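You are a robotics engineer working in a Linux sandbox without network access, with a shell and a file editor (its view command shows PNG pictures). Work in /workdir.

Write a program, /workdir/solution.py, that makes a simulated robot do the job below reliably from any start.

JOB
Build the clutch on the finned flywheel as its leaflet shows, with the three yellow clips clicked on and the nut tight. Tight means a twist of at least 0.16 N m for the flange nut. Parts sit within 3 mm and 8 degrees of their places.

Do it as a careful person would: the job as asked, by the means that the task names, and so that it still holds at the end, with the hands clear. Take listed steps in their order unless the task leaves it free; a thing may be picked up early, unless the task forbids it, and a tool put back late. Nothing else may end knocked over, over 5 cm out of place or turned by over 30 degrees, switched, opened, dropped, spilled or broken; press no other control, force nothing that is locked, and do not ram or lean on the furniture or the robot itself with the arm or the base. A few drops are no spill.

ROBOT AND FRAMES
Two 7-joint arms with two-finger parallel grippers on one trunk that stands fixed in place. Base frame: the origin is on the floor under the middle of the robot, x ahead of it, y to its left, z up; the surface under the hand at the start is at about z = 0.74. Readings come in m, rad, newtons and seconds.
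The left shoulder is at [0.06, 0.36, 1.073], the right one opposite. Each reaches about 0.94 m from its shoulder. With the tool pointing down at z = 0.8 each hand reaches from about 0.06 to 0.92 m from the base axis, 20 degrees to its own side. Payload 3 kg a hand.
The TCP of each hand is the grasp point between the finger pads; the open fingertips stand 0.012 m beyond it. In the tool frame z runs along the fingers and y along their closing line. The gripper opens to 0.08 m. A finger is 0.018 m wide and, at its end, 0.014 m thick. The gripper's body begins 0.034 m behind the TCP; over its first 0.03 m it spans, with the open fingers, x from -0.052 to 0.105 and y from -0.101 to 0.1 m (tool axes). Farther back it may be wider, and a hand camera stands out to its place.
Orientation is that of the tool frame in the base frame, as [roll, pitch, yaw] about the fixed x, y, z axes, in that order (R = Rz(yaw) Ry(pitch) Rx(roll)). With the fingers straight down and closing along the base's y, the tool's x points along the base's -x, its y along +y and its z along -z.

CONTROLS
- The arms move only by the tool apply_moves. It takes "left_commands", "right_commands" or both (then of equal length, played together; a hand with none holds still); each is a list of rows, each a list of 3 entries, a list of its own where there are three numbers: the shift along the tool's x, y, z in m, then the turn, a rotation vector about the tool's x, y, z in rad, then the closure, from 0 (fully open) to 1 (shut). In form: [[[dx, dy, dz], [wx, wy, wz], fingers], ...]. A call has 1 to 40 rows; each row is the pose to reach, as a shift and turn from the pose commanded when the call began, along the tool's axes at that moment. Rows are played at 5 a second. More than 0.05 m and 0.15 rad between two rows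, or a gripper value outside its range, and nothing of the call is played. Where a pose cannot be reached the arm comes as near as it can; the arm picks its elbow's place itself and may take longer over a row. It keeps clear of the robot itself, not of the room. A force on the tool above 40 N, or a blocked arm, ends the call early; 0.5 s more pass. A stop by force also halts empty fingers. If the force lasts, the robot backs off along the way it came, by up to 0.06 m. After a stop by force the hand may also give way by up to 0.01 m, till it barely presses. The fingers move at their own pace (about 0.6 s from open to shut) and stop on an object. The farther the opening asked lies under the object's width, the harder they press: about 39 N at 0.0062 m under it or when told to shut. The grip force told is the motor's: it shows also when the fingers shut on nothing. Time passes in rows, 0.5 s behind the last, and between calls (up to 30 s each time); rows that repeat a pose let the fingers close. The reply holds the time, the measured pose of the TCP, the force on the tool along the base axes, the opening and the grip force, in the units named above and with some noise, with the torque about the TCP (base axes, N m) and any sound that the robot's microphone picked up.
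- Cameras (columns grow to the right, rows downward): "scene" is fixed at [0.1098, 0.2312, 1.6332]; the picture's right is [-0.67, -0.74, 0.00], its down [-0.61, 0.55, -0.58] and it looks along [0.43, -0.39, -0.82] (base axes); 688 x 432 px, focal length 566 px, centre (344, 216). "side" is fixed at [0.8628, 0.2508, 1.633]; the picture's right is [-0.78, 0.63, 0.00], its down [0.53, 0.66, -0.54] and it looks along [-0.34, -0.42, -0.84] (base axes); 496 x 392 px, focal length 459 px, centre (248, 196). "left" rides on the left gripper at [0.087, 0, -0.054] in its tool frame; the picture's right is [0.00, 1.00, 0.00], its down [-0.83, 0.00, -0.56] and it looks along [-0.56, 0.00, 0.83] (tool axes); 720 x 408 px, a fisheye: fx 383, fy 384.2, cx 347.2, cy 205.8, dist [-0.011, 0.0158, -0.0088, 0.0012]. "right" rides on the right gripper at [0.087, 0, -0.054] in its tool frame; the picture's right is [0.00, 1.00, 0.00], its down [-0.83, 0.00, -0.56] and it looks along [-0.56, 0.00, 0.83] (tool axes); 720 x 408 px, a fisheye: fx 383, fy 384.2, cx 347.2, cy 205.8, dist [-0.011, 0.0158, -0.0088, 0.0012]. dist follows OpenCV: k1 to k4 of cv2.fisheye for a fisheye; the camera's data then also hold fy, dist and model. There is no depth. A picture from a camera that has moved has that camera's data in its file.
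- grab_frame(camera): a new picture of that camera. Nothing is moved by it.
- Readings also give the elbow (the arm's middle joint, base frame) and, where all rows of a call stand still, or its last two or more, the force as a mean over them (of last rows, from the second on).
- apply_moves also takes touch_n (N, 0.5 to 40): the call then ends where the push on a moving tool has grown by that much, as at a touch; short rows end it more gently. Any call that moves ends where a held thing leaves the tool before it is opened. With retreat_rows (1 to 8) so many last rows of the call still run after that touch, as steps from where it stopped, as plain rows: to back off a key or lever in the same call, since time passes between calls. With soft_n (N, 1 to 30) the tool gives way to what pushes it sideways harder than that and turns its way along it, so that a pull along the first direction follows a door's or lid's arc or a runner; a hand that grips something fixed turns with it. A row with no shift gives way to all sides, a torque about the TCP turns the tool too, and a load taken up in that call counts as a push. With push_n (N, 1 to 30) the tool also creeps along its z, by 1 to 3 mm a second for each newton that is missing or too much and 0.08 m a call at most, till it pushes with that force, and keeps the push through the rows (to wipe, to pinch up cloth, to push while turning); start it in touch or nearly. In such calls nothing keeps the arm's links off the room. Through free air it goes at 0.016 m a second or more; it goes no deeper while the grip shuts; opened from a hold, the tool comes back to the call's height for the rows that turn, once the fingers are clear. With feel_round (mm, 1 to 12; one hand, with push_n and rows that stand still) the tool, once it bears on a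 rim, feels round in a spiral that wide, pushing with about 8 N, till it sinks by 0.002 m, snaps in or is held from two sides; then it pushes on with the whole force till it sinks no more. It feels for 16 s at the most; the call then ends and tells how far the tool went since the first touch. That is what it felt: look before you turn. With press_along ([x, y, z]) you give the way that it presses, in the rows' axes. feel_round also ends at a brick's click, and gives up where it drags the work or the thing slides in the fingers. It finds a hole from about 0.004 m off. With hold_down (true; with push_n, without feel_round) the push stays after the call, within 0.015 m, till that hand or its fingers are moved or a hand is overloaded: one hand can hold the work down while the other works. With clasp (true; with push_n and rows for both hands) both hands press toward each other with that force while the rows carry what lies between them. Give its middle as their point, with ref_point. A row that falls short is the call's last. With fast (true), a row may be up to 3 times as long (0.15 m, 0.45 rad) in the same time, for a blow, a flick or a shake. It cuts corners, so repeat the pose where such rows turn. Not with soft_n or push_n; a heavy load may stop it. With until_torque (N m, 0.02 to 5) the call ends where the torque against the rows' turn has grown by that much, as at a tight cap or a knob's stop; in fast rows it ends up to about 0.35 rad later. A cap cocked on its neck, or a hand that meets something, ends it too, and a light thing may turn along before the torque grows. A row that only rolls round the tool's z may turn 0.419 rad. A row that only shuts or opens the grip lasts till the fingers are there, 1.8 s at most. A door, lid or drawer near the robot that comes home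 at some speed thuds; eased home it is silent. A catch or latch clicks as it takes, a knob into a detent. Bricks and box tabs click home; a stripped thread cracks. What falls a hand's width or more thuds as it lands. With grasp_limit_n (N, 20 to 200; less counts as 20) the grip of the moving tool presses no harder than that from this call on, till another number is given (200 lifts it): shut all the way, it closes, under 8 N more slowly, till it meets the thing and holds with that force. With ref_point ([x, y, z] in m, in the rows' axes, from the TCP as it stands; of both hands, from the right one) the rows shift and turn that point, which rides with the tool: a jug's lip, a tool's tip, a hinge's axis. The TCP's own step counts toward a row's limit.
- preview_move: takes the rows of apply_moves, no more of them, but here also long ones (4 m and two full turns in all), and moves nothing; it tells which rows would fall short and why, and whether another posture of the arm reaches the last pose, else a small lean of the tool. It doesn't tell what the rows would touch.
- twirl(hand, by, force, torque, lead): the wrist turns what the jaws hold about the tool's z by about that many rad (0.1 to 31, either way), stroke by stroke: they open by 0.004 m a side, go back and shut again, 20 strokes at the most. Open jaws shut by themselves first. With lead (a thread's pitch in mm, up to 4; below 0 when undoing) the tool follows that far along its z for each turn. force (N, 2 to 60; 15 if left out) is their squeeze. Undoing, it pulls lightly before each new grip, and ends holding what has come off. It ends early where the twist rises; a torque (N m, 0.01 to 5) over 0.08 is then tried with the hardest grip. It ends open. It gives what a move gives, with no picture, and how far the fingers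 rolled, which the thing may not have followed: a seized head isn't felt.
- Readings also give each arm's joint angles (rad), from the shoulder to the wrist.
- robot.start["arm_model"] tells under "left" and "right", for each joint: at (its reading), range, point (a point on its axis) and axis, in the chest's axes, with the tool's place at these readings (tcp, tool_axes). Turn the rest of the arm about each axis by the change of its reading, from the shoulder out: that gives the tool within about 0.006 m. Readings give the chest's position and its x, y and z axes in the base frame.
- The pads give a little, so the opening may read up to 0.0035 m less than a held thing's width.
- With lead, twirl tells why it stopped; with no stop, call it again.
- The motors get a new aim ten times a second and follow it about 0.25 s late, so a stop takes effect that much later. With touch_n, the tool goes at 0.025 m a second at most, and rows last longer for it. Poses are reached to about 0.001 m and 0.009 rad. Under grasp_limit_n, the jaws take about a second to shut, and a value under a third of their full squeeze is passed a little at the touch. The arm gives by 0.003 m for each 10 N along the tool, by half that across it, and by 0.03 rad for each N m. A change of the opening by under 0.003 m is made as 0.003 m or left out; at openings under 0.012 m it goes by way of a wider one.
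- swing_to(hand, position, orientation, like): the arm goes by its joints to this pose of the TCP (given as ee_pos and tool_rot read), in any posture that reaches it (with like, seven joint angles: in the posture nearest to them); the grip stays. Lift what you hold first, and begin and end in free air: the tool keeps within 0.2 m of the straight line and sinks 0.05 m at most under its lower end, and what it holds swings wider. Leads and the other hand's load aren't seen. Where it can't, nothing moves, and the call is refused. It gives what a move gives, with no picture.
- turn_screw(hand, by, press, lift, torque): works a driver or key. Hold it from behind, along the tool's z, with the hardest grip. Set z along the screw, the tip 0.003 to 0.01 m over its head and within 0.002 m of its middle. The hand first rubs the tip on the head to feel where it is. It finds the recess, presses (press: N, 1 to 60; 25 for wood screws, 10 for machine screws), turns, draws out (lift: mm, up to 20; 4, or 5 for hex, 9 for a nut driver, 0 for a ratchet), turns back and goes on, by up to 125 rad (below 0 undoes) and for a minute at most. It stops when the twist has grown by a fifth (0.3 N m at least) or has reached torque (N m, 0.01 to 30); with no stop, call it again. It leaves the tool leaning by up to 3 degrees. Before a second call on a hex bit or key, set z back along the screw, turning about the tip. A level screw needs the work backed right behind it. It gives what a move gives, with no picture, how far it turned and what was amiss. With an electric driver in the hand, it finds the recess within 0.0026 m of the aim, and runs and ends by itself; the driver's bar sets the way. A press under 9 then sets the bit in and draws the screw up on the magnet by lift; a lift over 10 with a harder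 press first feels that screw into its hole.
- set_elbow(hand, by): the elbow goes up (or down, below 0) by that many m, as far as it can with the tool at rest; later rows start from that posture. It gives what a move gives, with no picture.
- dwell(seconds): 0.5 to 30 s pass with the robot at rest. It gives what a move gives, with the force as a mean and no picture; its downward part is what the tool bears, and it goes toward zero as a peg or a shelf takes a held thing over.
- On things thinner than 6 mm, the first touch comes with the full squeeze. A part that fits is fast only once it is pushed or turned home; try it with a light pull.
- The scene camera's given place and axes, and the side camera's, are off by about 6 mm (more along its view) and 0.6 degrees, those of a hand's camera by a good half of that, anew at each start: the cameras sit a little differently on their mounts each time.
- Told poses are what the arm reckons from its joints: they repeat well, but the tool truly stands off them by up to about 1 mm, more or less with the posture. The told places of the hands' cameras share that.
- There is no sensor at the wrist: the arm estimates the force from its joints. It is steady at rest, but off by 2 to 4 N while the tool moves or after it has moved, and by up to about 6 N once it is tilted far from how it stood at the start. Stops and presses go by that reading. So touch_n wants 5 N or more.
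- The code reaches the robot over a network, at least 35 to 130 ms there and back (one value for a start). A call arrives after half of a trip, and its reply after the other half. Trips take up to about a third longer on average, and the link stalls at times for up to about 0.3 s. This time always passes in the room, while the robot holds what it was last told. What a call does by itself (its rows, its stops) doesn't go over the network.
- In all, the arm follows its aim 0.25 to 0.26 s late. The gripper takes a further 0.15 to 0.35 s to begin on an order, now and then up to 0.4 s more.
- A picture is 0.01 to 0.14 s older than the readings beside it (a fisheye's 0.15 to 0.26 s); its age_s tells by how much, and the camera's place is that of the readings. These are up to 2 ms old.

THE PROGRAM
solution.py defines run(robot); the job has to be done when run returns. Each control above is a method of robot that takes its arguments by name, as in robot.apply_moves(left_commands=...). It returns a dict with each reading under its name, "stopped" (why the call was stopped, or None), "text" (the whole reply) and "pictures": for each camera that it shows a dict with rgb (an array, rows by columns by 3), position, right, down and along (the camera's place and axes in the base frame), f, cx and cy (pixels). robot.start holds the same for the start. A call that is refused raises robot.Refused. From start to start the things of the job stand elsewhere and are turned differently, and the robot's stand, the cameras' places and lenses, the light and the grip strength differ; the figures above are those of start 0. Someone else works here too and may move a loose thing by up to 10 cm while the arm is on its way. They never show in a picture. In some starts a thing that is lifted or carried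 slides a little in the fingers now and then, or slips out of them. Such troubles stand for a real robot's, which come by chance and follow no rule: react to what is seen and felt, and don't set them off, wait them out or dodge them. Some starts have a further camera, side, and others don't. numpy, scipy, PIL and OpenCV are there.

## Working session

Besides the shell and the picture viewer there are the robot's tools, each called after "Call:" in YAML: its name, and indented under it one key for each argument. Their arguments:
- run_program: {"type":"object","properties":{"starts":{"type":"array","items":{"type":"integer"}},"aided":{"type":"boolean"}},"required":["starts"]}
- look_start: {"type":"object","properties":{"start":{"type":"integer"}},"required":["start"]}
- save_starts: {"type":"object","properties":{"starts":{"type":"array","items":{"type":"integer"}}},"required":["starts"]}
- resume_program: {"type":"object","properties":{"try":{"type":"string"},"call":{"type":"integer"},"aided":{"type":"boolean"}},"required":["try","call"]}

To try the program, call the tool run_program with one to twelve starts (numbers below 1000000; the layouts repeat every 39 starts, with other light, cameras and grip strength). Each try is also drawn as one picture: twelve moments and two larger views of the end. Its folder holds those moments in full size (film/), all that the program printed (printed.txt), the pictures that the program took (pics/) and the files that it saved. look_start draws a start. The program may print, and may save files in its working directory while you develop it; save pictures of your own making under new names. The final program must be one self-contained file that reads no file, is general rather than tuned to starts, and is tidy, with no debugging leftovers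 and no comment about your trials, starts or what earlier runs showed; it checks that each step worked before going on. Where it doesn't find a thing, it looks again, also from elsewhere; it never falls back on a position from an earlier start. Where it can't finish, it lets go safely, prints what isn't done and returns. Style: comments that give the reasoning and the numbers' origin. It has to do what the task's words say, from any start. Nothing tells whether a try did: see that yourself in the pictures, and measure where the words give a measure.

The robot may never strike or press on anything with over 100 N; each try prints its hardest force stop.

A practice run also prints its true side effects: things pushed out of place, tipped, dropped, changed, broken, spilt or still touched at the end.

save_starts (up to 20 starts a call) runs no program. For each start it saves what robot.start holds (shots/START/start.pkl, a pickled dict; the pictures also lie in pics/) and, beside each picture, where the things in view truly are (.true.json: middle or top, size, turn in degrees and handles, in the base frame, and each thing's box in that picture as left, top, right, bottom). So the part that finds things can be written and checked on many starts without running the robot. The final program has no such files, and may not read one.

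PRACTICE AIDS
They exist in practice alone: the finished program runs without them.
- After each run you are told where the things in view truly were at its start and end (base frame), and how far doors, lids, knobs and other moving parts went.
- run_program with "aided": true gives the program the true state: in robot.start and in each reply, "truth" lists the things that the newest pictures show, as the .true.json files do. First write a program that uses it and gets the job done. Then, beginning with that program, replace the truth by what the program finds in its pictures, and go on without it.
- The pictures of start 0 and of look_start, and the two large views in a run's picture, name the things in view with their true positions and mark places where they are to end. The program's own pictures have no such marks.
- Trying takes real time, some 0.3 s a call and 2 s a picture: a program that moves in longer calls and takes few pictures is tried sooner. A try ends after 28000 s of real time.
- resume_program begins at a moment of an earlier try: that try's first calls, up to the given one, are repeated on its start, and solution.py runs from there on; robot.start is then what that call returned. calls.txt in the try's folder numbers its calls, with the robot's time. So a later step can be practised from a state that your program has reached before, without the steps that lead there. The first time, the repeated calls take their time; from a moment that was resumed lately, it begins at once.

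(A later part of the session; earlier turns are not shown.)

```bash
cd /workdir && cat src/30_vision.py
```

```text
# ---------------------------------------------------------------------------
# Pictures
# ---------------------------------------------------------------------------

TIP = 12 * MM           # the fingertips stand this far beyond the TCP
WIDE = 80 * MM
UPRIGHT = 0.25          # a part that is tilted by more has fallen over, or leans on something


def box(xs, ys, zs):
    return np.array([(x, y, z) for x in xs for y in ys for z in zs], float) * MM


def camera_pose(picture):
    axes = np.array([picture["right"], picture["down"], picture["along"]]).T
    return Pose(picture["position"], Rotation.from_matrix(axes).as_matrix())


class View:
    """One picture of a hand's fisheye camera."""

    def __init__(self, hand, picture):
        self.hand, self.tool, self.opening = hand, hand.pose, hand.opening
        self.focal = np.array([picture["f"], picture.get("fy", picture["f"])])
        self.centre = np.array([picture["cx"], picture["cy"]])
        self.dist = np.append(np.asarray(picture["dist"])[::-1], 1.0)
        # In logarithms an edge is as strong in shade as in light; the 12 grey
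        # levels that are added keep the grain of black areas from counting.
        smooth = cv2.GaussianBlur(picture["rgb"].astype(np.float32), (0, 0), 0.7)
        self.image = np.log(smooth + 12)
        tone = np.log(cv2.GaussianBlur(smooth, (0, 0), 0.7) + 3)
        self.chroma = tone[..., :2] - tone[..., 1:]
        self.clear = np.zeros(smooth.shape[:2], np.uint8)
        self.clear[3:-3, 3:-3] = 1
        half = self.opening / 2 / MM
        for s in (1, -1):
            pad = box((-9, 9), (s * half, s * (half + 14)), (-7, 11))
            root = box((-11, 11), (s * (half + 14), s * (half + 27)), (-27,))
            self.cover(self.tool(pad))
            self.cover(self.tool(np.vstack([box((-9, 9), (s * (half + 6), s * (half + 15)), (-6,)), root])))

    @property
    def camera(self):
        return self.tool @ self.hand.mount

    def project(self, points):
        q = self.camera.inverse()(points)
        r = np.hypot(q[..., 0], q[..., 1]) + 1e-12
        angle = np.arctan2(r, q[..., 2])
        return q[..., :2] * (angle * np.polyval(self.dist, angle ** 2) / r)[..., None] * self.focal + self.centre

    def paint(self, mask, points, value, margin=2):
        """Fill the convex outline of these points in a mask."""
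        hull = cv2.convexHull(np.round(self.project(points)).astype(np.int32))
        cv2.fillConvexPoly(mask, hull, value)
        cv2.polylines(mask, [hull], True, value, 2 * margin + 1)

    def cover(self, points):
        """Leave out of all measurements what lies behind these points."""
        self.paint(self.clear, points, 0)

    @staticmethod
    def sample(image, pixels, smooth=cv2.INTER_LINEAR):
        grid = np.atleast_2d(pixels[..., 0]), np.atleast_2d(pixels[..., 1])
        values = cv2.remap(image, *(g.astype(np.float32) for g in grid), smooth)
        return values.reshape(pixels.shape[:-1] + image.shape[2:])

    def shows(self, pixels):
        return self.sample(self.clear, pixels, cv2.INTER_NEAREST) > 0

    def colour(self, pixels):
        """Red over green and green over blue, in logarithms, as one complex number.

        It is divided by the same for the table, which takes out the camera's cast.
        """
        return self.sample(self.chroma, pixels) @ (1, 1j) / self.hand.wood

    def tinted(self, pixels, colour):
        """Whether the pixels are of this colour. Shade deepens a strong one, which does not count against it."""
        (tint, leeway), seen = colour, self.colour(pixels)
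        if abs(tint) > 1.5:
            seen /= np.maximum(abs(seen / tint), 1)
        return self.shows(pixels) & (abs(seen - tint) < leeway)

    def misses(self, edges, reach):
        """Look across each edge for its image, up to reach pixels either way.

        Returns how far off it lies (NaN where there is none), and by how many
        pixels a shift of the point along the base axes would close that gap.
        """
        points = edges[:, :3]
        pixels = self.project(points)
        slope = np.stack([self.project(points + 1e-5 * e) - pixels for e in np.eye(3)], axis=2) / 1e-5
        along = np.einsum("nij,nj->ni", slope, edges[:, 3:])
        along /= np.linalg.norm(along, axis=1, keepdims=True) + 1e-9
        across = along[:, ::-1] * (1, -1)
        steps = np.arange(-reach - 1, reach + 1.1, 0.5)
        track = pixels[:, None] + steps[:, None] * across[:, None]
        # Three tracks side by side calm the grain.
        profile = sum(self.sample(self.image, track + s * along[:, None], cv2.INTER_CUBIC) for s in (-1, 0, 1)) / 3
        grey = np.exp(profile)
        change = np.linalg.norm(grey[:, 2:] - grey[:, :-2], axis=2) / grey.mean(axis=(1, 2))[:, None]
        before, here, after = change[:, :-2], change[:, 1:-1], change[:, 2:]
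        steps = steps[2:-2]
        # Of several edges take a strong and near one; 0.05 is twice the grain.
        merit = np.where((here >= before) & (here > after) & (here > 0.05),
                         np.minimum(here, 0.3) * np.exp(-(steps / reach) ** 2), 0)
        best = np.arange(len(points)), merit.argmax(axis=1)
        bend = before[best] - 2 * here[best] + after[best]
        gap = steps[best[1]] + 0.25 * (before[best] - after[best]) / np.minimum(bend, -1e-9)
        return np.where(merit[best] > 0, gap, np.nan), np.einsum("ni,nij->nj", across, slope)


def corners(shape, pose):
    """For each cylinder of a part, the points round its two rims."""
    rim = np.array([heading(a) for a in np.arange(24) * TURN / 24])
    return [pose(np.vstack([rim * radius + (x, y, z) for z in (low, high)]))
            for x, y, radius, low, high in shape.solids]


def visible_edges(view, shape, pose, behind=None):
    """The part's edges that this picture can show, in the base frame.

    behind is another (shape, pose) that may hide some of them.
    """
    eye = pose.inverse()(view.camera.pos)
    edges = shape.edges(eye, pose.tilt < UPRIGHT)
    edges = moved(edges[~hidden(edges[:, :3], eye, shape.solids)], pose)
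    if behind:
        back = behind[1].inverse()
        edges = edges[~hidden(back(edges[:, :3]), back(view.camera.pos), behind[0].solids)]
    return edges[view.shows(view.project(edges[:, :3]))] if len(edges) else edges


def solve(rows, gaps, prior, reach):
    """Least squares in which stray edges count little; unknowns are in units of their spread."""
    step = np.zeros(len(prior))
    for scale in (reach, reach / 2, max(reach / 4, 0.5), max(reach / 4, 0.5)):
        # Neighbouring points of an edge err alike, so each counts as good to 1 px.
        weight = 1 / (1 + ((gaps - rows @ step) / scale) ** 2)
        step = np.linalg.solve(rows.T @ (rows * weight[:, None]) + np.eye(len(prior)),
                               rows.T @ (gaps * weight) - prior)
    return step


def spread(shift, height=0.0, tilt=0.0, turn=0.0):
    """How far a pose may be off, in mm and rad, as a matrix in the base axes."""
    return np.diag([shift * MM, shift * MM, height * MM, tilt, tilt, turn])


def hits(views, shape, pose, behind=None):
    """For each point on the part's edges, whether the pictures show it within a pixel of its place."""
    return np.concatenate([[]] + [abs(view.misses(edges, 2)[0]) < 1 for view in views
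                                  if len(edges := visible_edges(view, shape, pose, behind))])


def match(views, shape, pose, behind=None):
    """The share of the edges that are where they should be; it takes 15 points for a full score."""
    found = hits(views, shape, pose, behind)
    return found.sum() / max(len(found), 15)


def fit(views, shape, pose, doubt, reaches=(5, 3, 2, 2), behind=None):
    """Move a part's pose, within the doubt (see spread), till its edges lie on those pictured."""
    total = np.zeros(6)
    for reach in reaches:
        rows, gaps = [np.zeros((0, 6))], [np.zeros(0)]
        for view in views:
            edges = visible_edges(view, shape, pose, behind)
            if len(edges):
                gap, pull = view.misses(edges, reach)
                found = ~np.isnan(gap)
                rows.append(np.c_[pull, np.cross(edges[:, :3] - pose.pos, pull)][found] @ doubt)
                gaps.append(gap[found])
        step = solve(np.vstack(rows), np.concatenate(gaps), total, reach)
        total += step
        pose = pose.nudged(doubt @ step)
    return pose


def search(view, shape, centre, half, step, most=8):
    """Level poses of a part within half of centre, as (score, pose), best first.

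    The picture is redrawn as seen from above at the height of the part's top
    face, where that face has the same outline wherever it lies. Edges are
    compared by direction alone, as glare can make a dark part a bright one.
    """
    size = fft.next_fast_len(int(2 * (half + shape.radius) / step) + 4)
    offsets = (np.arange(size) - size // 2) * step
    x, y = np.meshgrid(centre[0] + offsets, centre[1] + offsets, indexing="ij")
    pixels = view.project(np.stack([x, y, np.full_like(x, centre[2] + shape.face[0, 2])], axis=-1))
    above = cv2.GaussianBlur(view.sample(view.image, pixels), (0, 0), 0.8)
    slope = cv2.Sobel(above, -1, 0, 1, scale=1 / 8) + 1j * cv2.Sobel(above, -1, 1, 0, scale=1 / 8)
    field = (slope ** 2).sum(axis=2)      # squaring makes opposite directions equal
    field *= ndimage.binary_erosion(view.shows(pixels), iterations=2) / (abs(field) + 0.04 ** 2)
    spectrum = fft.fft2(field.astype(np.complex64))
    turns = max(1, int(shape.period * shape.radius / (2.5 * step)))
    best, best_yaw = np.zeros((size, size)), np.zeros((size, size))
    for yaw in np.arange(turns) * shape.period / turns:
        edges = moved(shape.face - np.r_[shape.middle, 0, 0, 0], Pose.flat((0, 0, 0), yaw))
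        pattern = np.zeros((size, size), np.complex64)
        np.add.at(pattern, tuple(np.round(edges[:, :2].T / step).astype(int)), -(edges[:, 3] + 1j * edges[:, 4]) ** 2)
        score = fft.ifft2(spectrum * fft.fft2(pattern).conj()).real / len(edges)
        best_yaw[score > best] = yaw
        best = np.maximum(best, score)
    best[np.maximum(abs(x - centre[0]), abs(y - centre[1])) > half] = 0
    peaks = np.argwhere((best > 0.25) & (best == ndimage.maximum_filter(best, int(shape.radius / step) | 1)))
    peaks = sorted(map(tuple, peaks), key=lambda p: -best[p])[:most]
    return [(best[p], Pose.flat((x[p], y[p], centre[2]), best_yaw[p]) @ Pose(-shape.middle)) for p in peaks]


def turn_to_match(views, shape, pose, behind=None):
    """Try a round part's turn in steps of 2 degrees, for its pins or holes."""
    tries = [Pose.flat(pose.pos, yaw) for yaw in np.arange(0, shape.period, np.radians(2))]
    return max(tries, key=lambda p: match(views, shape, p, behind))


def pad_edges(view):
    """Straight edges of the black finger pads: a target fixed to the tool (mm, as pictured).

    They run so that the pad lies on the same side of each.
    """
    half, edges = view.opening / 2 / MM, []
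    for s in (1, -1):
        ends = [[(9, s * (half + 2), 9.4), (9, s * (half + 9.5), 9.4)],
                [(9, s * (half + 9.15), 9), (9, s * (half + 9.15), -5)],
                [(-9, s * (half + 8), -5.45), (-9, s * (half + 1), -5.45)]]
        edges += [line(*pair[::s], count=7) for pair in ends]
    return moved(np.vstack(edges), view.tool)


def find_pads(hand, view):
    """First correction of a camera's place: of all shifts up to 13 mm, the one that fits the pads."""
    edges = pad_edges(view)
    along = view.project(edges[:, :3] + 1e-4 * edges[:, 3:]) - view.project(edges[:, :3])
    inward = along[:, ::-1] * (-1, 1) / np.linalg.norm(along, axis=1, keepdims=True)
    steps = np.arange(-13, 13.1, 0.5) * MM
    shifts = np.stack(np.meshgrid(steps, steps, steps[::2]), axis=-1).reshape(-1, 3)
    grey, scores = view.image.mean(axis=2), []
    for some in np.array_split(shifts, 16):
        pixels = view.project(edges[:, :3] - (some @ view.camera.axes.T)[:, None])
        darker = view.sample(grey, pixels - 2 * inward) - view.sample(grey, pixels + 2 * inward)
        scores.append((np.clip(darker, -0.2, 0.4) * (pixels[..., 1] < len(grey) - 3)).sum(axis=1))
    hand.mount = hand.mount @ Pose(shifts[np.concatenate(scores).argmax()])
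    calibrate(hand, [view], reaches=(3, 2, 2))


def calibrate(hand, views, shape=None, pose=None, reaches=(6, 4, 3, 2, 2)):
    """Correct the place of a hand's camera on its mount.

    The finger pads fix it near the TCP. A part that was pictured from several
    sides also fixes its aim; that part's pose is found along with it.
    """
    # The mount is off by some 3 mm and 0.35 degrees; told poses, by 0.2 mm between nearby postures.
    scale = np.r_[[3 * MM] * 3, [0.006] * 3, np.diag(spread(10, 3, 0, 0.1)), [0.2 * MM] * 3 * len(views)]
    total = np.zeros(len(scale))
    total[:6] = np.r_[hand.mount.pos - hand.told_mount.pos,
                      Rotation.from_matrix(hand.mount.axes @ hand.told_mount.axes.T).as_rotvec()] / scale[:6]
    for reach in reaches:
        rows, gaps = [], []
        for i, view in enumerate(views):
            own = slice(12 + 3 * i, 15 + 3 * i)
            targets = [(pad_edges(view), None)]
            if shape:
                here = Pose(pose.pos + (total * scale)[own], pose.axes)
                targets.append((visible_edges(view, shape, here), here))
            for edges, here in targets:
                if not len(edges):
                    continue
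                gap, pull = view.misses(edges, reach)
                row = np.zeros((len(gap), len(scale)))
                row[:, :3] = -pull @ view.tool.axes
                row[:, 3:6] = -np.cross(edges[:, :3] - view.camera.pos, pull) @ view.tool.axes
                if here:
                    row[:, 6:12] = np.c_[pull, np.cross(edges[:, :3] - here.pos, pull)]
                    row[:, own] = pull
                rows.append(row[~np.isnan(gap)] * scale)
                gaps.append(gap[~np.isnan(gap)])
        step = solve(np.vstack(rows), np.concatenate(gaps), total, reach)
        total += step
        hand.mount = hand.mount.nudged((step * scale)[:6])
        if shape:
            pose = pose.nudged((step * scale)[6:12])
    return pose
```

```bash
cd /workdir && cat src/40_hand.py src/50_bench.py
```

```text
# ---------------------------------------------------------------------------
# The arms
# ---------------------------------------------------------------------------

STILL = ((0, 0, 0), (0, 0, 0))
REACH = 0.695           # shoulder to wrist; the arm is straight at 0.72


class Hand:
    def __init__(self, robot, side):
        self.robot, self.side = robot, side
        self.out = 1 if side == "left" else -1          # the way along y to its own side
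        start = robot.start
        self.model = {k: np.array(v) for k, v in start["arm_model"][side].items()}
        self.chest = Pose(start["chest position"], np.array(start["chest axes"]).T)
        self.shoulder = self.chest(self.model["point"][0])
        self.snaps = 0          # how often a snap was heard while this hand worked
        self.read(start)
        self.told_mount = self.mount = self.pose.inverse() @ camera_pose(start["pictures"][side])
        self.yaw, self.lean = bearing(self.pose.axes[:, 1]) - np.pi / 2, 0.0
        self.closure = float(np.clip(1 - self.opening / WIDE, 0, 1))
        self.wood = None        # the table's colour to this hand's camera
        self.load = None

    def read(self, reply):
        mine = lambda name: np.array(reply[f"{self.side}_{name}"], float)
        self.pose = Pose(mine("ee_pos"), Rotation.from_euler("xyz", mine("tool_rot")).as_matrix())
        self.opening, self.squeeze = float(mine("opening")), float(mine("grasp_force"))
        self.force, self.torque = mine("contact_force"), mine("torque")
        self.joints, self.elbow = mine("joint angles"), mine("elbow")
        self.stopped = reply["stopped"]
        self.snaps += any(line.startswith("heard") and "snap" in line for line in reply["text"].splitlines())

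    @property
    def pos(self):
        return self.pose.pos

    def look(self):
        """A picture is up to 0.26 s old, so the arm first rests for longer than that."""
        self.read(self.robot.dwell(seconds=0.5))
        return View(self, self.robot.grab_frame(camera=self.side)["pictures"][self.side])

    def play(self, rows, **options):
        rows = [[[float(v) for v in shift], [float(v) for v in turn], self.closure] for shift, turn in rows]
        self.read(self.robot.apply_moves(**{f"{self.side}_commands": rows}, **options))

    def move(self, pos, yaw=None, lean=None, pace=0.02, **options):
        """Go straight to a pose; pace is the mean length of a row. False if it was stopped."""
        yaw, lean = self.yaw if yaw is None else yaw, self.lean if lean is None else lean
        start, yaw0, lean0 = self.pose, self.yaw, self.lean
        # What the tool stands off its nominal attitude is taken out on the way.
        slack = Rotation.from_matrix(tool_axes(yaw0, lean0).T @ start.axes).as_rotvec()
        angle = abs(yaw - yaw0) + abs(lean - lean0) + np.linalg.norm(slack)
        count = int(max(1, np.ceil(np.linalg.norm(pos - start.pos) / pace), np.ceil(angle / 0.11)))
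        if count > 36:
            return (self.move((start.pos + pos) / 2, (yaw0 + yaw) / 2, (lean0 + lean) / 2, pace, **options)
                    and self.move(pos, yaw, lean, pace, **options))
        rows = []
        for i in range(1, count + 1):
            s = i / count - 0.3 * np.sin(TURN * i / count) / TURN       # eases in and out
            axes = tool_axes(yaw0 + s * (yaw - yaw0), lean0 + s * (lean - lean0)) @ spin((1 - s) * slack)
            rows.append((s * (pos - start.pos) @ start.axes, Rotation.from_matrix(start.axes.T @ axes).as_rotvec()))
        self.play(rows, **options)
        self.yaw, self.lean = yaw, lean
        if self.stopped:
            self.take_attitude()
        return not self.stopped

    def roll(self, angle, sink=0.0, step=0.35, wait=0, **options):
        """Turn the upright tool clockwise, as seen from above, and go down by sink meanwhile."""
        shares = np.linspace(0, 1, int(np.ceil(abs(angle) / step)) + 1)[1:]
        self.play([STILL] * wait + [((0, 0, s * sink), (0, 0, s * angle)) for s in shares], **options)
        self.take_attitude()

    def take_attitude(self):
        """Take yaw and lean from the readings; a lean within the arm's accuracy counts as none."""
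        ahead = bearing(self.pose.axes[:, 1]) - np.pi / 2
        self.yaw = self.wound(ahead, self.pos)
        self.lean = np.round(np.arcsin(self.pose.axes[:, 2] @ heading(ahead)) / 0.05) * 0.05

    def chain(self, joints):
        """The tool's pose at these joint angles, and each joint's axis and a point on it."""
        frame, axes, points = self.chest, [], []
        for turn, axis, point in zip(joints - self.model["at"], self.model["axis"], self.model["point"]):
            axes.append(frame.axes @ axis)
            points.append(frame(point))
            frame = frame @ Pose(point, spin(turn * axis)) @ Pose(-point)
        return frame @ Pose(self.model["tcp"], self.model["tool_axes"].T), np.array(axes), np.array(points)

    def posture(self, pos, yaw, lean):
        """Joint angles for this stance with the upper arm untwisted, which keeps the elbow on top."""
        ahead = bearing(pos - self.shoulder)
        joints = np.array([-self.out * ahead, 0.4, 0, 2.0, 0, 0.75, -self.out * (ahead - yaw)])
        for _ in range(10):
            tool, axes, points = self.chain(joints)
            miss = np.r_[pos - tool.pos, Rotation.from_matrix(tool_axes(yaw, lean) @ tool.axes.T).as_rotvec()]
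            effect = np.c_[np.cross(axes, tool.pos - points), axes].T * (1, 1, 0, 1, 1, 1, 1)
            joints += np.clip(np.linalg.lstsq(effect, miss, rcond=0.01)[0], -0.4, 0.4)
        return np.clip(joints, *self.model["range"].T)

    def swing(self, pos, yaw, lean):
        """Go by the joints. Over many straight moves the elbow would wander, and a wall stands close beside it."""
        try:
            self.read(self.robot.swing_to(
                hand=self.side, position=pos.tolist(), like=self.posture(pos, yaw, lean).tolist(),
                orientation=Rotation.from_matrix(tool_axes(yaw, lean)).as_euler("xyz").tolist()))
        except self.robot.Refused:
            self.move(pos, yaw, lean)
        self.take_attitude()

    def settle(self, pos):
        """Take out the last half millimetre that friction in the joints leaves."""
        for _ in range(2):
            if apart(pos, self.pos) > 0.4 * MM:
                self.move(self.pos + 0.7 * (pos - self.pos))

    def press(self, force, rows, **options):
        self.play([STILL] * rows, push_n=force, **options)

    def ease(self):
        """Take a push off again: the arm gives 0.3 mm for each newton."""
        self.play([((0, 0, -0.3 * MM * max(self.force[2], 0)), STILL[1])] * 2)

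    def set_jaws(self, opening, **options):
        self.closure = float(np.clip(1 - opening / WIDE, 0, 1))
        self.play([STILL] * 3, **options)

    def mid_yaw(self, pos):
        """The yaw at which the last joint is in the middle of its range."""
        return bearing(pos - self.shoulder) + self.out * self.model["range"][6].mean()

    def wound(self, yaw, pos):
        """The yaw, give or take whole turns, that lies nearest to that."""
        return self.mid_yaw(pos) + wrap(yaw - self.mid_yaw(pos))

    def yaw_range(self, pos):
        """The yaws that keep the last joint 0.2 rad off its stops."""
        half = np.ptp(self.model["range"][6]) / 2 - 0.2
        return self.mid_yaw(pos) - half, self.mid_yaw(pos) + half

    def wrist(self, tool):
        """The wrist's centre lies 0.21 m behind the TCP and 0.088 m aside, toward the shoulder."""
        back = tool((0, 0, -0.21))
        aside = (self.shoulder - back) @ tool.axes * (1, 1, 0)
        return back + 0.088 * tool.axes @ aside / np.linalg.norm(aside)

    def stretch(self, pos, yaw, lean=0.0):
        """How far the wrist is from the shoulder; without end if the yaw is out of range."""
        low, high = self.yaw_range(pos)
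        if not low <= yaw <= high:
            return np.inf
        return np.linalg.norm(self.wrist(Pose(pos, tool_axes(yaw, lean))) - self.shoulder)

    def room(self, points, tool, opening):
        """How near the hand and wrist come to any of these points, 30 mm counting as ample."""
        points = points[np.linalg.norm(points - tool((0, 0, -0.15)), axis=1) < 0.25]
        p = tool.inverse()(points) / MM
        p[:, 1] = abs(p[:, 1])
        half = opening / 2 / MM
        boxes = [((-9, 0, -6), (9, half + 14, 12)),          # fingers and what they close over
                 ((-11, 0, -34), (11, half + 27, -6)),       # their roots
                 ((-52, 0, -110), (40, 101, -34)),           # body
                 ((40, 0, -64), (105, 35, -34)),             # camera
                 ((40, 0, -110), (125, 35, -64))]
        gaps = [np.linalg.norm(np.maximum(np.maximum(low - p, p - high), 0), axis=1) for low, high in boxes]
        gaps.append(np.hypot(np.maximum(np.hypot(p[:, 0], p[:, 1]) - 65, 0), np.maximum(p[:, 2] + 110, 0)))
        gaps.append(np.linalg.norm(points - self.wrist(tool), axis=1) / MM - 90)
        return np.min(gaps, initial=30) * MM


# ---------------------------------------------------------------------------
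# What stands where
# ---------------------------------------------------------------------------

TABLE = 0.74            # about; measured more closely at the flywheel
CELL = 5 * MM
TALL = 0.45             # height given to a wall: above the wrist at any work pose
KIT = {DRUM: 1, BUSH: 1, SHOE: 3, NUT: 1, CLIP: 3, SHIM: 3}


class Part:
    def __init__(self, shape, pose):
        self.shape, self.pose = shape, pose

    @property
    def middle(self):
        return self.pose(self.shape.middle)

    @property
    def yaw(self):
        return self.pose.yaw if self.shape.period and not self.fallen else 0.0

    @property
    def fallen(self):
        return self.pose.tilt > UPRIGHT

    def rims(self):
        return np.vstack(corners(self.shape, self.pose))

    def hide_in(self, view):
        for points in corners(self.shape, self.pose):
            view.cover(points)


def on_table(shape):
    """The doubt in the pose of a part whose height is known."""
    return spread(3, 0.1, 0, 0.05 * bool(shape.period))


def share_coloured(view, points, colour):
    """The share of these points that the picture shows in this colour; hidden ones count half."""
    pixels = view.project(points)
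    return view.tinted(pixels, colour).sum() / ((len(points) + view.shows(pixels).sum()) / 2)


def coloured(view, shape, pose):
    return share_coloured(view, pose(shape.skin), shape.colour) > 0.45


def find(views, shape, level, count):
    """The likeliest poses of a part in pictures from on high, best first."""
    seen = []
    for view in views:
        # From 0.3 m up, the picture is sharp enough within 0.19 m of this point.
        ahead = view.camera.pos + 0.13 * heading(bearing(view.camera.axes[:, 2]))
        for score, pose in search(view, shape, np.append(ahead[:2], level), 0.19, max(MM, shape.radius / 30)):
            pose = fit([view], shape, pose, spread(2, turn=0.05), (3, 2, 2))
            # The leaflet shows the same parts, but not with wood all round them.
            around = arc(shape.radius / MM + 8, 0)[:, :3] + pose(shape.middle)
            if coloured(view, shape, pose) and share_coloured(view, around, WOOD) > 0.2:
                seen.append((score * match([view], shape, pose), pose))
    poses = []
    for merit, pose in sorted(seen, key=lambda s: -s[0]):
        if merit > 0.33 and all(apart(pose(shape.middle), p(shape.middle)) > max(shape.radius, 0.014) for p in poses):
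            poses.append(pose)
    return poses[:count]


def odd_spots(views, centre, half, cell, known):
    """Places where something of a part's size, but none of the known parts, hides the wood; nearest first."""
    offsets = np.arange(-half, half, cell)
    grid = centre + np.stack(np.meshgrid(offsets, offsets, 4 * MM), axis=-1)[:, :, 0]
    shown = wood = 0
    for view in views:
        pixels = view.project(grid)
        shown, wood = shown + view.shows(pixels), wood + view.tinted(pixels, WOOD)
    odd = (shown > 1) & (wood == 0)
    for part in known:
        odd &= np.linalg.norm((grid - part.middle)[..., :2], axis=2) > part.shape.radius * (part.shape is not RACK)
    labels, count = ndimage.label(odd)
    patches = [grid[labels == i + 1] for i in range(count)]
    # A shim on its edge hides 25 square mm, the drum 5300.
    spots = [patch.mean(axis=0) - 4 * MM * UP for patch in patches if 15 < len(patch) * (cell / MM) ** 2 < 8000]
    return sorted(spots, key=lambda spot: apart(spot, centre))


def find_any_way(views, shape, spot):
    """The pose of a part that lies at this spot, whichever way up, and how well it fits."""
    tilts = (0, 0.5, 1.0, 1.5) if shape is SHIM else (0, 0.6, 1.57, 1.85, np.pi, -1.57)
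    poses = []
    for tilt in tilts:
        for yaw in np.arange(24 if shape.period or 0 < tilt < np.pi else 1) * TURN / 24:
            # The shoe is tilted about its length; for the other parts one axis is as good as another.
            part = Part(shape, Pose(axes=spin(yaw * UP) @ spin(tilt * heading(SHOE_TURN + np.pi / 2))))
            low, high = part.rims().min(axis=0), part.rims().max(axis=0)
            start = Pose(spot - (low + high * (1, 1, 0)) / (2, 2, 1), part.pose.axes)
            poses.append(fit(views, shape, start, spread(4, 1.5, 0.12, 0.15), (14, 9, 5, 3, 2)))
    # Of two attitudes with the same outline, the one that also explains the holes wins.
    pose = max(poses, key=lambda p: np.sum(hits(views, shape, p) - 0.5))
    return pose, match(views, shape, pose)


def find_rack(views, near):
    """Wood on wood shows faintly, and one side of a rib passes for the other; so all places along it are tried."""
    starts = [fit(views, RACK, pose, on_table(RACK))
              for view in views for _, pose in search(view, RACK, near, 0.075, 0.7 * MM, 2)]
    poses = sorted((start @ Pose((x * MM, 0, 0)) for start in starts for x in range(-58, 59, 2)),
                   key=lambda p: -match(views, RACK, p))[:8]
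    pose = max((fit(views, RACK, p, on_table(RACK)) for p in poses), key=lambda p: match(views, RACK, p), default=None)
    if pose is None or match(views, RACK, pose) < 0.35:
        raise Trouble("the shims' rack is not to be seen")
    return Part(RACK, pose)


class Bench:
    """The table with the kit on it, and whatever else stands in the hands' way."""

    def __init__(self):
        self.level = TABLE
        self.flywheel, self.rack, self.loose = None, None, []
        self.seated = []                    # (shape, pose on the flywheel)
        self.pending = None                 # the same for a part that is not yet known to be home
        self.spots = []                     # places where something unknown lies
        self.mishaps = []                   # (hand, position, yaw) of grips that failed
        self.fixtures = np.zeros((0, 3))    # points on the walls, the leaflet and other people's things
        self.bare = np.zeros((0, 3))        # points well inside the table top

    def parts(self):
        return [part for part in [self.flywheel, self.rack] + self.loose if part]

    def obstacles(self, *but):
        return np.vstack([self.fixtures] + [part.rims() for part in self.parts() if part not in but])

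    def count_seated(self, shape):
        return sum(s is shape for s, _ in self.seated)

    def note(self, seated=None, pending=None):
        self.seated += [seated] * bool(seated)
        self.pending = pending
        self.flywheel.shape = assembly(self.seated, pending)

    def on_rack(self, point):
        return (abs(self.rack.pose.inverse()(point)[:2]) < (0.062, 0.014)).all()

    def off_rib(self, point):
        """How far along the rack a point lies from the middle of the nearest rib, in mm."""
        return min((self.rack.pose.inverse()(point)[0] / MM - rib for rib in RIBS), key=abs)

    def find_rest(self, views, shim):
        """How a shim lies: flat on the table, the rack or a rib, or leaning on a rib at 35 degrees."""
        poses = []
        for height, tilt in ((0, 0), (RACK_TOP, 0), (RIB_TOP, 0), (10.5, 0.6), (10.5, -0.6)):
            centre = np.append(shim.middle[:2], self.level + height * MM)
            for _, pose in search(views[0], SHIM, centre, 0.015, 0.4 * MM, 2):
                pose = Pose(pose.pos, spin(tilt * self.rack.pose.axes[:, 1]))
                poses.append(fit(views, SHIM, pose, spread(3, 0.5, 0.1 * bool(tilt))))
                poses[-1].pos[2] = centre[2]
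        pose = max(poses, key=lambda p: match(views, SHIM, fit(views, SHIM, p, spread(1, 1))), default=None)
        if pose is None or not coloured(views[0], SHIM, pose):
            raise Trouble("a shim is not where it was")
        return pose

    def find_flywheel(self, views):
        places = [pose.pos for pose in find(views, DISC, self.level, 2)]
        if self.count_seated(BUSH):
            # The drum hides much of the flywheel, and is then the better mark.
            places += [pose.pos - DRUM_SEAT * MM * UP for pose in find(views, DRUM, self.level + DRUM_SEAT * MM, 1)]
        if not places:
            raise Trouble("the flywheel is not to be seen")

        def nearest(place):
            return sorted(views, key=lambda view: apart(view.tool.pos, place))[:3]

        place = max(places, key=lambda p: sum(match([view], DISC, fit([view], DISC, Pose(p), spread(1)))
                                              for view in nearest(p)))
        whole = assembly(self.seated, self.pending)
        return Part(whole, turn_to_match(nearest(place), whole, Pose(place)))

    def take_in(self, views):
        """Find all parts anew. Each is then left out of the pictures, lest a hole in it pass for a small part."""
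        self.flywheel, self.loose = self.find_flywheel(views), []
        for view in views:
            self.flywheel.hide_in(view)
        for shape, count in KIT.items():
            if count > self.count_seated(shape):
                # A shim lies up to 15 mm above the table; it is sought at a height in between.
                level = self.level + 11 * MM * (shape is SHIM)
                for pose in find(views, shape, level, count - self.count_seated(shape)):
                    self.loose.append(Part(shape, pose))
                    for view in views:
                        self.loose[-1].hide_in(view)
        self.spots = odd_spots(views, np.array([0.65, -0.08, self.level]), 0.42, 2.5 * MM, self.parts())
        self.map_out(views)

    def map_out(self, views):
        """Map the heights: a point in the air is free if some picture shows the table behind it."""
        grid = np.stack(np.meshgrid(np.arange(0.25, 1.15, CELL), np.arange(-0.8, 0.65, CELL), self.level,
                                    indexing="ij"), axis=-1)[:, :, 0]
        height = np.full(grid.shape[:2], TALL)
        for view in views:
            wood = abs(view.chroma @ (1, 1j) / view.hand.wood - WOOD[0]) < WOOD[1]
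            wood = cv2.erode(wood.astype(np.uint8) & view.clear, np.ones((3, 3), np.uint8))
            for rise in np.arange(0, 0.13, 0.01):
                free = view.sample(wood, view.project(grid + rise * UP), cv2.INTER_NEAREST) > 0
                height[free] = np.minimum(height[free], rise)
        for part in self.parts():
            height[np.linalg.norm((grid - part.middle)[..., :2], axis=2) < part.shape.radius + 0.02] = 0
        height[(height < 0.015) & (ndimage.grey_opening(height, 3) == 0)] = 0       # specks in the grain
        patches = ndimage.label(ndimage.binary_opening(height == 0, np.ones((5, 5))))[0]
        top = patches == np.bincount(patches[patches > 0]).argmax()
        height[:, ~top.any(axis=0)] = TALL
        for j in np.flatnonzero(top.any(axis=0)):
            first, last = np.flatnonzero(top[:, j])[[0, -1]]
            # On the robot's side the table just ends. On the far side the leaflet leans back at 61 degrees.
            height[:first, j] = 0
            height[last:, j] = np.minimum(1.8 * (grid[last:, j, 0] - grid[last, j, 0]), TALL)
        foot = ndimage.minimum_filter(height, 3)
        self.fixtures = np.vstack([(grid + (height - drop)[..., None] * UP)[(height - drop > foot) & (height > 0)]
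                                   for drop in np.arange(0, TALL, 0.015)])
        self.bare = grid[::2, ::2][ndimage.binary_erosion(top, iterations=10)[::2, ::2]]
```

```bash
cd /workdir && cat src/60_plan.py
```

```text
# ---------------------------------------------------------------------------
# Choosing grips and places
# ---------------------------------------------------------------------------

ALL_ROUND = np.arange(24) * TURN / 24
# Leaning gains reach, or room at a wall. Beyond 0.3 rad the camera would meet the table.
LEANS = (0.0, 0.15, -0.15, 0.3, -0.3, -0.45, -0.6)
# With the fingertips 2 mm over the table, the camera stays 5 mm clear of it at the one and the body at the other.
LEAN_RANGE = (-0.82, 0.4)

# A shoe is held end to end, from its pivot boss to the far corner of its lining:
# only there do the fingers fit in between its neighbours on the flywheel.
SHOE_GRIP = (20.6, 17.05, 5.5)

SEATS = {
    SHIM: [Pose(np.append(p, DISC_TOP) * MM) for p in PIVOTS],
    SHOE: [Pose.flat((DISC_TOP + SHIM_THICK) * MM * UP, a) for a in THIRDS],
    CLIP: [Pose(np.append(p, 33.8) * MM) for p in PIVOTS],
    BUSH: [Pose(COLLAR_TOP * MM * UP)],
    DRUM: [Pose(DRUM_SEAT * MM * UP)],
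    NUT: [Pose(62 * MM * UP)],
}


class Hold:
    """A way to hold a part, in its own frame and in mm.

    point    where the middle between the fingertips goes
    turns    the tool's yaws that it allows
    feel     the fingertips first touch what the part lies on
    final    the part can go onto the flywheel when held so
    rights   the change of the tool's lean that would bring a fallen part upright
    """

    def __init__(self, point, turns, opening, width, feel=False, final=True, cost=0, rights=0.0):
        self.point, self.opening, self.width = np.array(point) * MM, opening * MM, width * MM
        self.turns, self.feel, self.final, self.cost, self.rights = turns, feel, final, cost, rights


def fallen_holds(bench, part):
    """The jaws close along a level line across the part, so that a change of lean rolls it toward upright."""
    centre, width = {SHIM: ((0, 0, 0.8), 16.8), SHOE: (SHOE_GRIP, 51.5), CLIP: ((0, 0, 4.3), 13.7),
                     BUSH: ((0, 0, 10), 27.7), DRUM: ((0, 0, 33), 34), NUT: ((0, 0, 4), 26.9)}[part.shape]
    point, axis = part.pose(np.array(centre) * MM), part.pose.axes[:, 2]
    point[2] = max(point[2] - 7 * MM, bench.level + 2 * MM)
    if part.shape is SHOE:
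        yaws = bearing(part.pose.axes @ heading(SHOE_TURN + np.pi / 2)) + np.array([0.5, -0.5]) * np.pi
    else:
        yaws = ALL_ROUND if part.pose.tilt > 2.9 else bearing(axis) + np.array([0, np.pi])
    # A part on its head could go either way; it is always rolled away from the camera.
    return [Hold((point - part.pose.pos) / MM, [yaw], width + 10, width, final=False,
                 rights=wrap(np.arctan2(axis @ heading(yaw), axis[2]) + 0.25) - 0.25) for yaw in yaws]


def rack_holds(bench, shim):
    ends, off, flat = bench.rack.yaw + np.array([0, np.pi]), bench.off_rib(shim.middle), shim.pose.tilt < 0.1
    if flat and abs(off) < 7:
        # It overhangs its rib, so the fingertips can go below it if they close along the rack.
        return [Hold((0, 0, -2), ends + np.pi / 2, 24, 16.8), Hold((0, 0, 0), ends, 22, 16.8, feel=True, cost=2)]
    # Between the ribs the jaws close across the rack, 1.5 mm clear of the nearest rib.
    shift = np.sign(off) * max(15.5 - abs(off), 0) * heading(bench.rack.yaw)
    return [Hold(shift - 2 * (not flat) * UP, ends, 22, 16.8, feel=flat, final=flat)]


def holds(bench, part):
    """The heights keep the gripper's body, 46 mm above the fingertips, off the stud once a part is seated."""
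    if part is bench.flywheel:
        if bench.count_seated(BUSH):
            return [Hold((0, 0, 63), ALL_ROUND, 24, 8)]
        return [Hold((0, 0, 44), ALL_ROUND, 26, 11.8)]
    if part.shape is SHIM and bench.on_rack(part.middle):
        return rack_holds(bench, part)
    if part.fallen:
        return fallen_holds(bench, part)
    return {
        SHIM: [Hold((0, 0, 0), ALL_ROUND, 24, 16.8, feel=True)],
        SHOE: [Hold(SHOE_GRIP, SHOE_TURN + np.array([0, np.pi]), 60, 51.5),
               Hold(26.4 * heading(0.8) + 4 * UP, 0.8 + np.array([1, -1]) * np.pi / 2, 34, 21.8, final=False)],
        CLIP: [Hold((0, 0, 2.5), ALL_ROUND, 24, 13.7)],
        BUSH: [Hold((0, 0, 18), ALL_ROUND, 36, 21.5)],
        # The drum would swivel between the pads when pushed; fingertips on its web keep it level.
        DRUM: [Hold((0, 0, DRUM_WEB), ALL_ROUND, 44, 34, feel=True)],
        NUT: [Hold((0, 0, 5), np.pi / 2 + np.arange(6) * TURN / 6, 34, 19)],
    }[part.shape]


def effort(hand, obstacles, pos, yaw, lean, opening):
    """How ill a pose suits the hand; without end if it is out of reach or leaves under 3 mm of room."""
    stretch = hand.stretch(pos, yaw, lean)
    if stretch > REACH:
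        return np.inf
    room = hand.room(obstacles, Pose(pos, tool_axes(yaw, lean)), opening)
    if room < 3 * MM:
        return np.inf
    return (3 * (1 - room / 0.03) ** 2 + 4 * abs(lean) + 30 * max(stretch - 0.67, 0)
            + 0.1 * abs(yaw - bearing(pos - hand.shoulder)))


class Grip:
    """A hold as one hand takes it."""

    def __init__(self, hand, hold, turn, lean, aside):
        self.hand, self.hold, self.turn, self.lean = hand, hold, turn, lean
        self.aside = aside              # how far from the middle of the pads the part is taken
        self.last_lean = np.clip(lean + hold.rights, *LEAN_RANGE)      # the lean at which it is put down

    def stance(self, part):
        """Position, yaw and lean of the tool."""
        tips = Pose.flat(part.pose.pos, part.yaw)(self.hold.point)
        yaw = self.hand.wound(part.yaw + self.turn, tips)
        # A leaning finger takes the part 4 mm from its low corner, which stays at the hold's height.
        pad = (5 * MM * np.sign(self.lean) + self.aside, 0, TIP)
        return tips + 4 * MM * abs(np.sin(self.lean)) * UP - tool_axes(yaw, self.lean) @ pad, yaw, self.lean


def grips(bench, part, hands, leans, without=None):
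    """All grips that are possible where the part lies, as (effort, grip), best first."""
    racked = part.shape is SHIM and bench.on_rack(part.middle)
    obstacles = bench.obstacles(part, without, bench.rack if racked else None)
    # A part that is narrower than a finger and touches something else can only be taken by the pads' edge.
    asides = (0, 5.5 * MM, -5.5 * MM) if part.shape in (SHIM, CLIP) and not racked else (0,)
    if part.fallen and not racked and len(leans) > 1:
        leans = (*leans, LEAN_RANGE[1])
    tries = [Grip(hand, hold, turn, lean, aside) for hand in hands for hold in holds(bench, part)
             for turn in hold.turns for lean in leans for aside in (asides[:1] if lean else asides)]
    rated = []
    for grip in tries:
        pos, yaw, lean = grip.stance(part)
        failed = sum(hand is grip.hand and apart(pos, p) < 0.02 and abs(yaw - y) < 0.6 for hand, p, y in bench.mishaps)
        cost = grip.hold.cost + 2 * failed + 2.5 * bool(grip.aside)
        if grip.hold.rights:
            cost += 15 * abs(lean + grip.hold.rights - grip.last_lean) + 5 * abs(grip.last_lean)
        rated.append((cost + effort(grip.hand, obstacles, pos, yaw, lean, grip.hold.opening), grip))
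    return sorted((pair for pair in rated if pair[0] < np.inf), key=lambda pair: pair[0])


def viewpoints(bench, hand, place):
    """Up to three stances from which the hand's camera sees a place, each from another side."""
    tries = [(place + 0.11 * UP - back * heading(yaw), hand.wound(yaw, place), lean)
             for yaw in ALL_ROUND for back, lean in ((0, 0.0), (-0.03, -0.3), (0.07, 0.3))]
    rated = [(effort(hand, bench.fixtures, *stance, WIDE), stance) for stance in tries]
    stances = []
    for cost, stance in sorted(rated, key=lambda pair: pair[0]):
        if cost < np.inf and all(abs(wrap(stance[1] - other[1])) > 1.2 for other in stances):
            stances.append(stance)
    return sorted(stances[:3], key=lambda stance: stance[1])


def in_the_way(bench, part, hands):
    """The neighbour that keeps the hands from a part, if there is one."""
    if not grips(bench, part, hands, LEANS):
        for other in sorted([bench.flywheel] + bench.loose, key=lambda p: apart(p.middle, part.middle))[1:4]:
            if grips(bench, part, hands, LEANS, other):
                return other


def seat_yaw(bench, shape, seat, grip):
    """The best yaw of the tool over a seat, as (effort, yaw)."""
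    hand, target = grip.hand, bench.flywheel.pose @ seat
    if shape is SHOE:
        # With the camera outside the ring of pins, the shaft hides nothing.
        tries = [(0.3 * (grip.turn == SHOE_TURN), target.yaw + grip.turn)]
    elif shape in (SHIM, CLIP):
        inward = bearing(bench.flywheel.middle - target.pos)
        tries = [(abs(off), inward + off) for off in (0, 0.3, -0.3, 0.6, -0.6)]
    elif shape is NUT:
        tries = [(0, hand.mid_yaw(target.pos) + STROKE / 2)]
    else:
        tries = [(0, bearing(target.pos - hand.shoulder))]
    tries = [(cost, hand.wound(yaw, target.pos)) for cost, yaw in tries]
    return min((cost if hand.stretch(target.pos + 0.045 * UP, yaw) < np.inf else np.inf, yaw) for cost, yaw in tries)


def straight_on(bench, part, hand):
    """The best (grip, seat) with which this hand takes the part right onto the flywheel, or None."""
    taken = [seat for shape, seat in bench.seated if shape is part.shape]
    free = [seat for seat in SEATS[part.shape]
            if not any(apart(seat(part.shape.middle), other(part.shape.middle)) < 0.01 for other in taken)]
    plans = [(cost + seat_yaw(bench, part.shape, seat, grip)[0], grip, seat)
             for cost, grip in grips(bench, part, [hand], [0.0]) if grip.hold.final for seat in free]
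    best = min(plans, key=lambda plan: plan[0], default=[np.inf])
    return best[1:] if best[0] < np.inf else None


def can_work(bench, hand, place):
    """Whether the hand can stand upright over any pin, turned any way, with the flywheel at this place."""
    pos = place + 0.042 * UP
    return (hand.stretch(pos, hand.mid_yaw(pos)) < REACH - 0.035
            and all(hand.room(bench.fixtures, Pose(pos - RING * MM * heading(yaw), tool_axes(yaw)), WIDE) > 8 * MM
                    for yaw in ALL_ROUND[::2]))


def free_places(bench, part, near):
    """Places on the bare table for this part, those with room all round and near the given point first."""
    others = bench.obstacles(part)
    room = spatial.KDTree(others[:, :2]).query(bench.bare[:, :2])[0] - part.shape.radius
    ample = 0.025 if part is bench.flywheel else 0.045
    cost = np.linalg.norm((bench.bare - near)[:, :2], axis=1) + 8 * np.maximum(ample - room, 0)
    return [np.append(bench.bare[i, :2], bench.level) for i in np.argsort(cost) if room[i] > 0.012]
```

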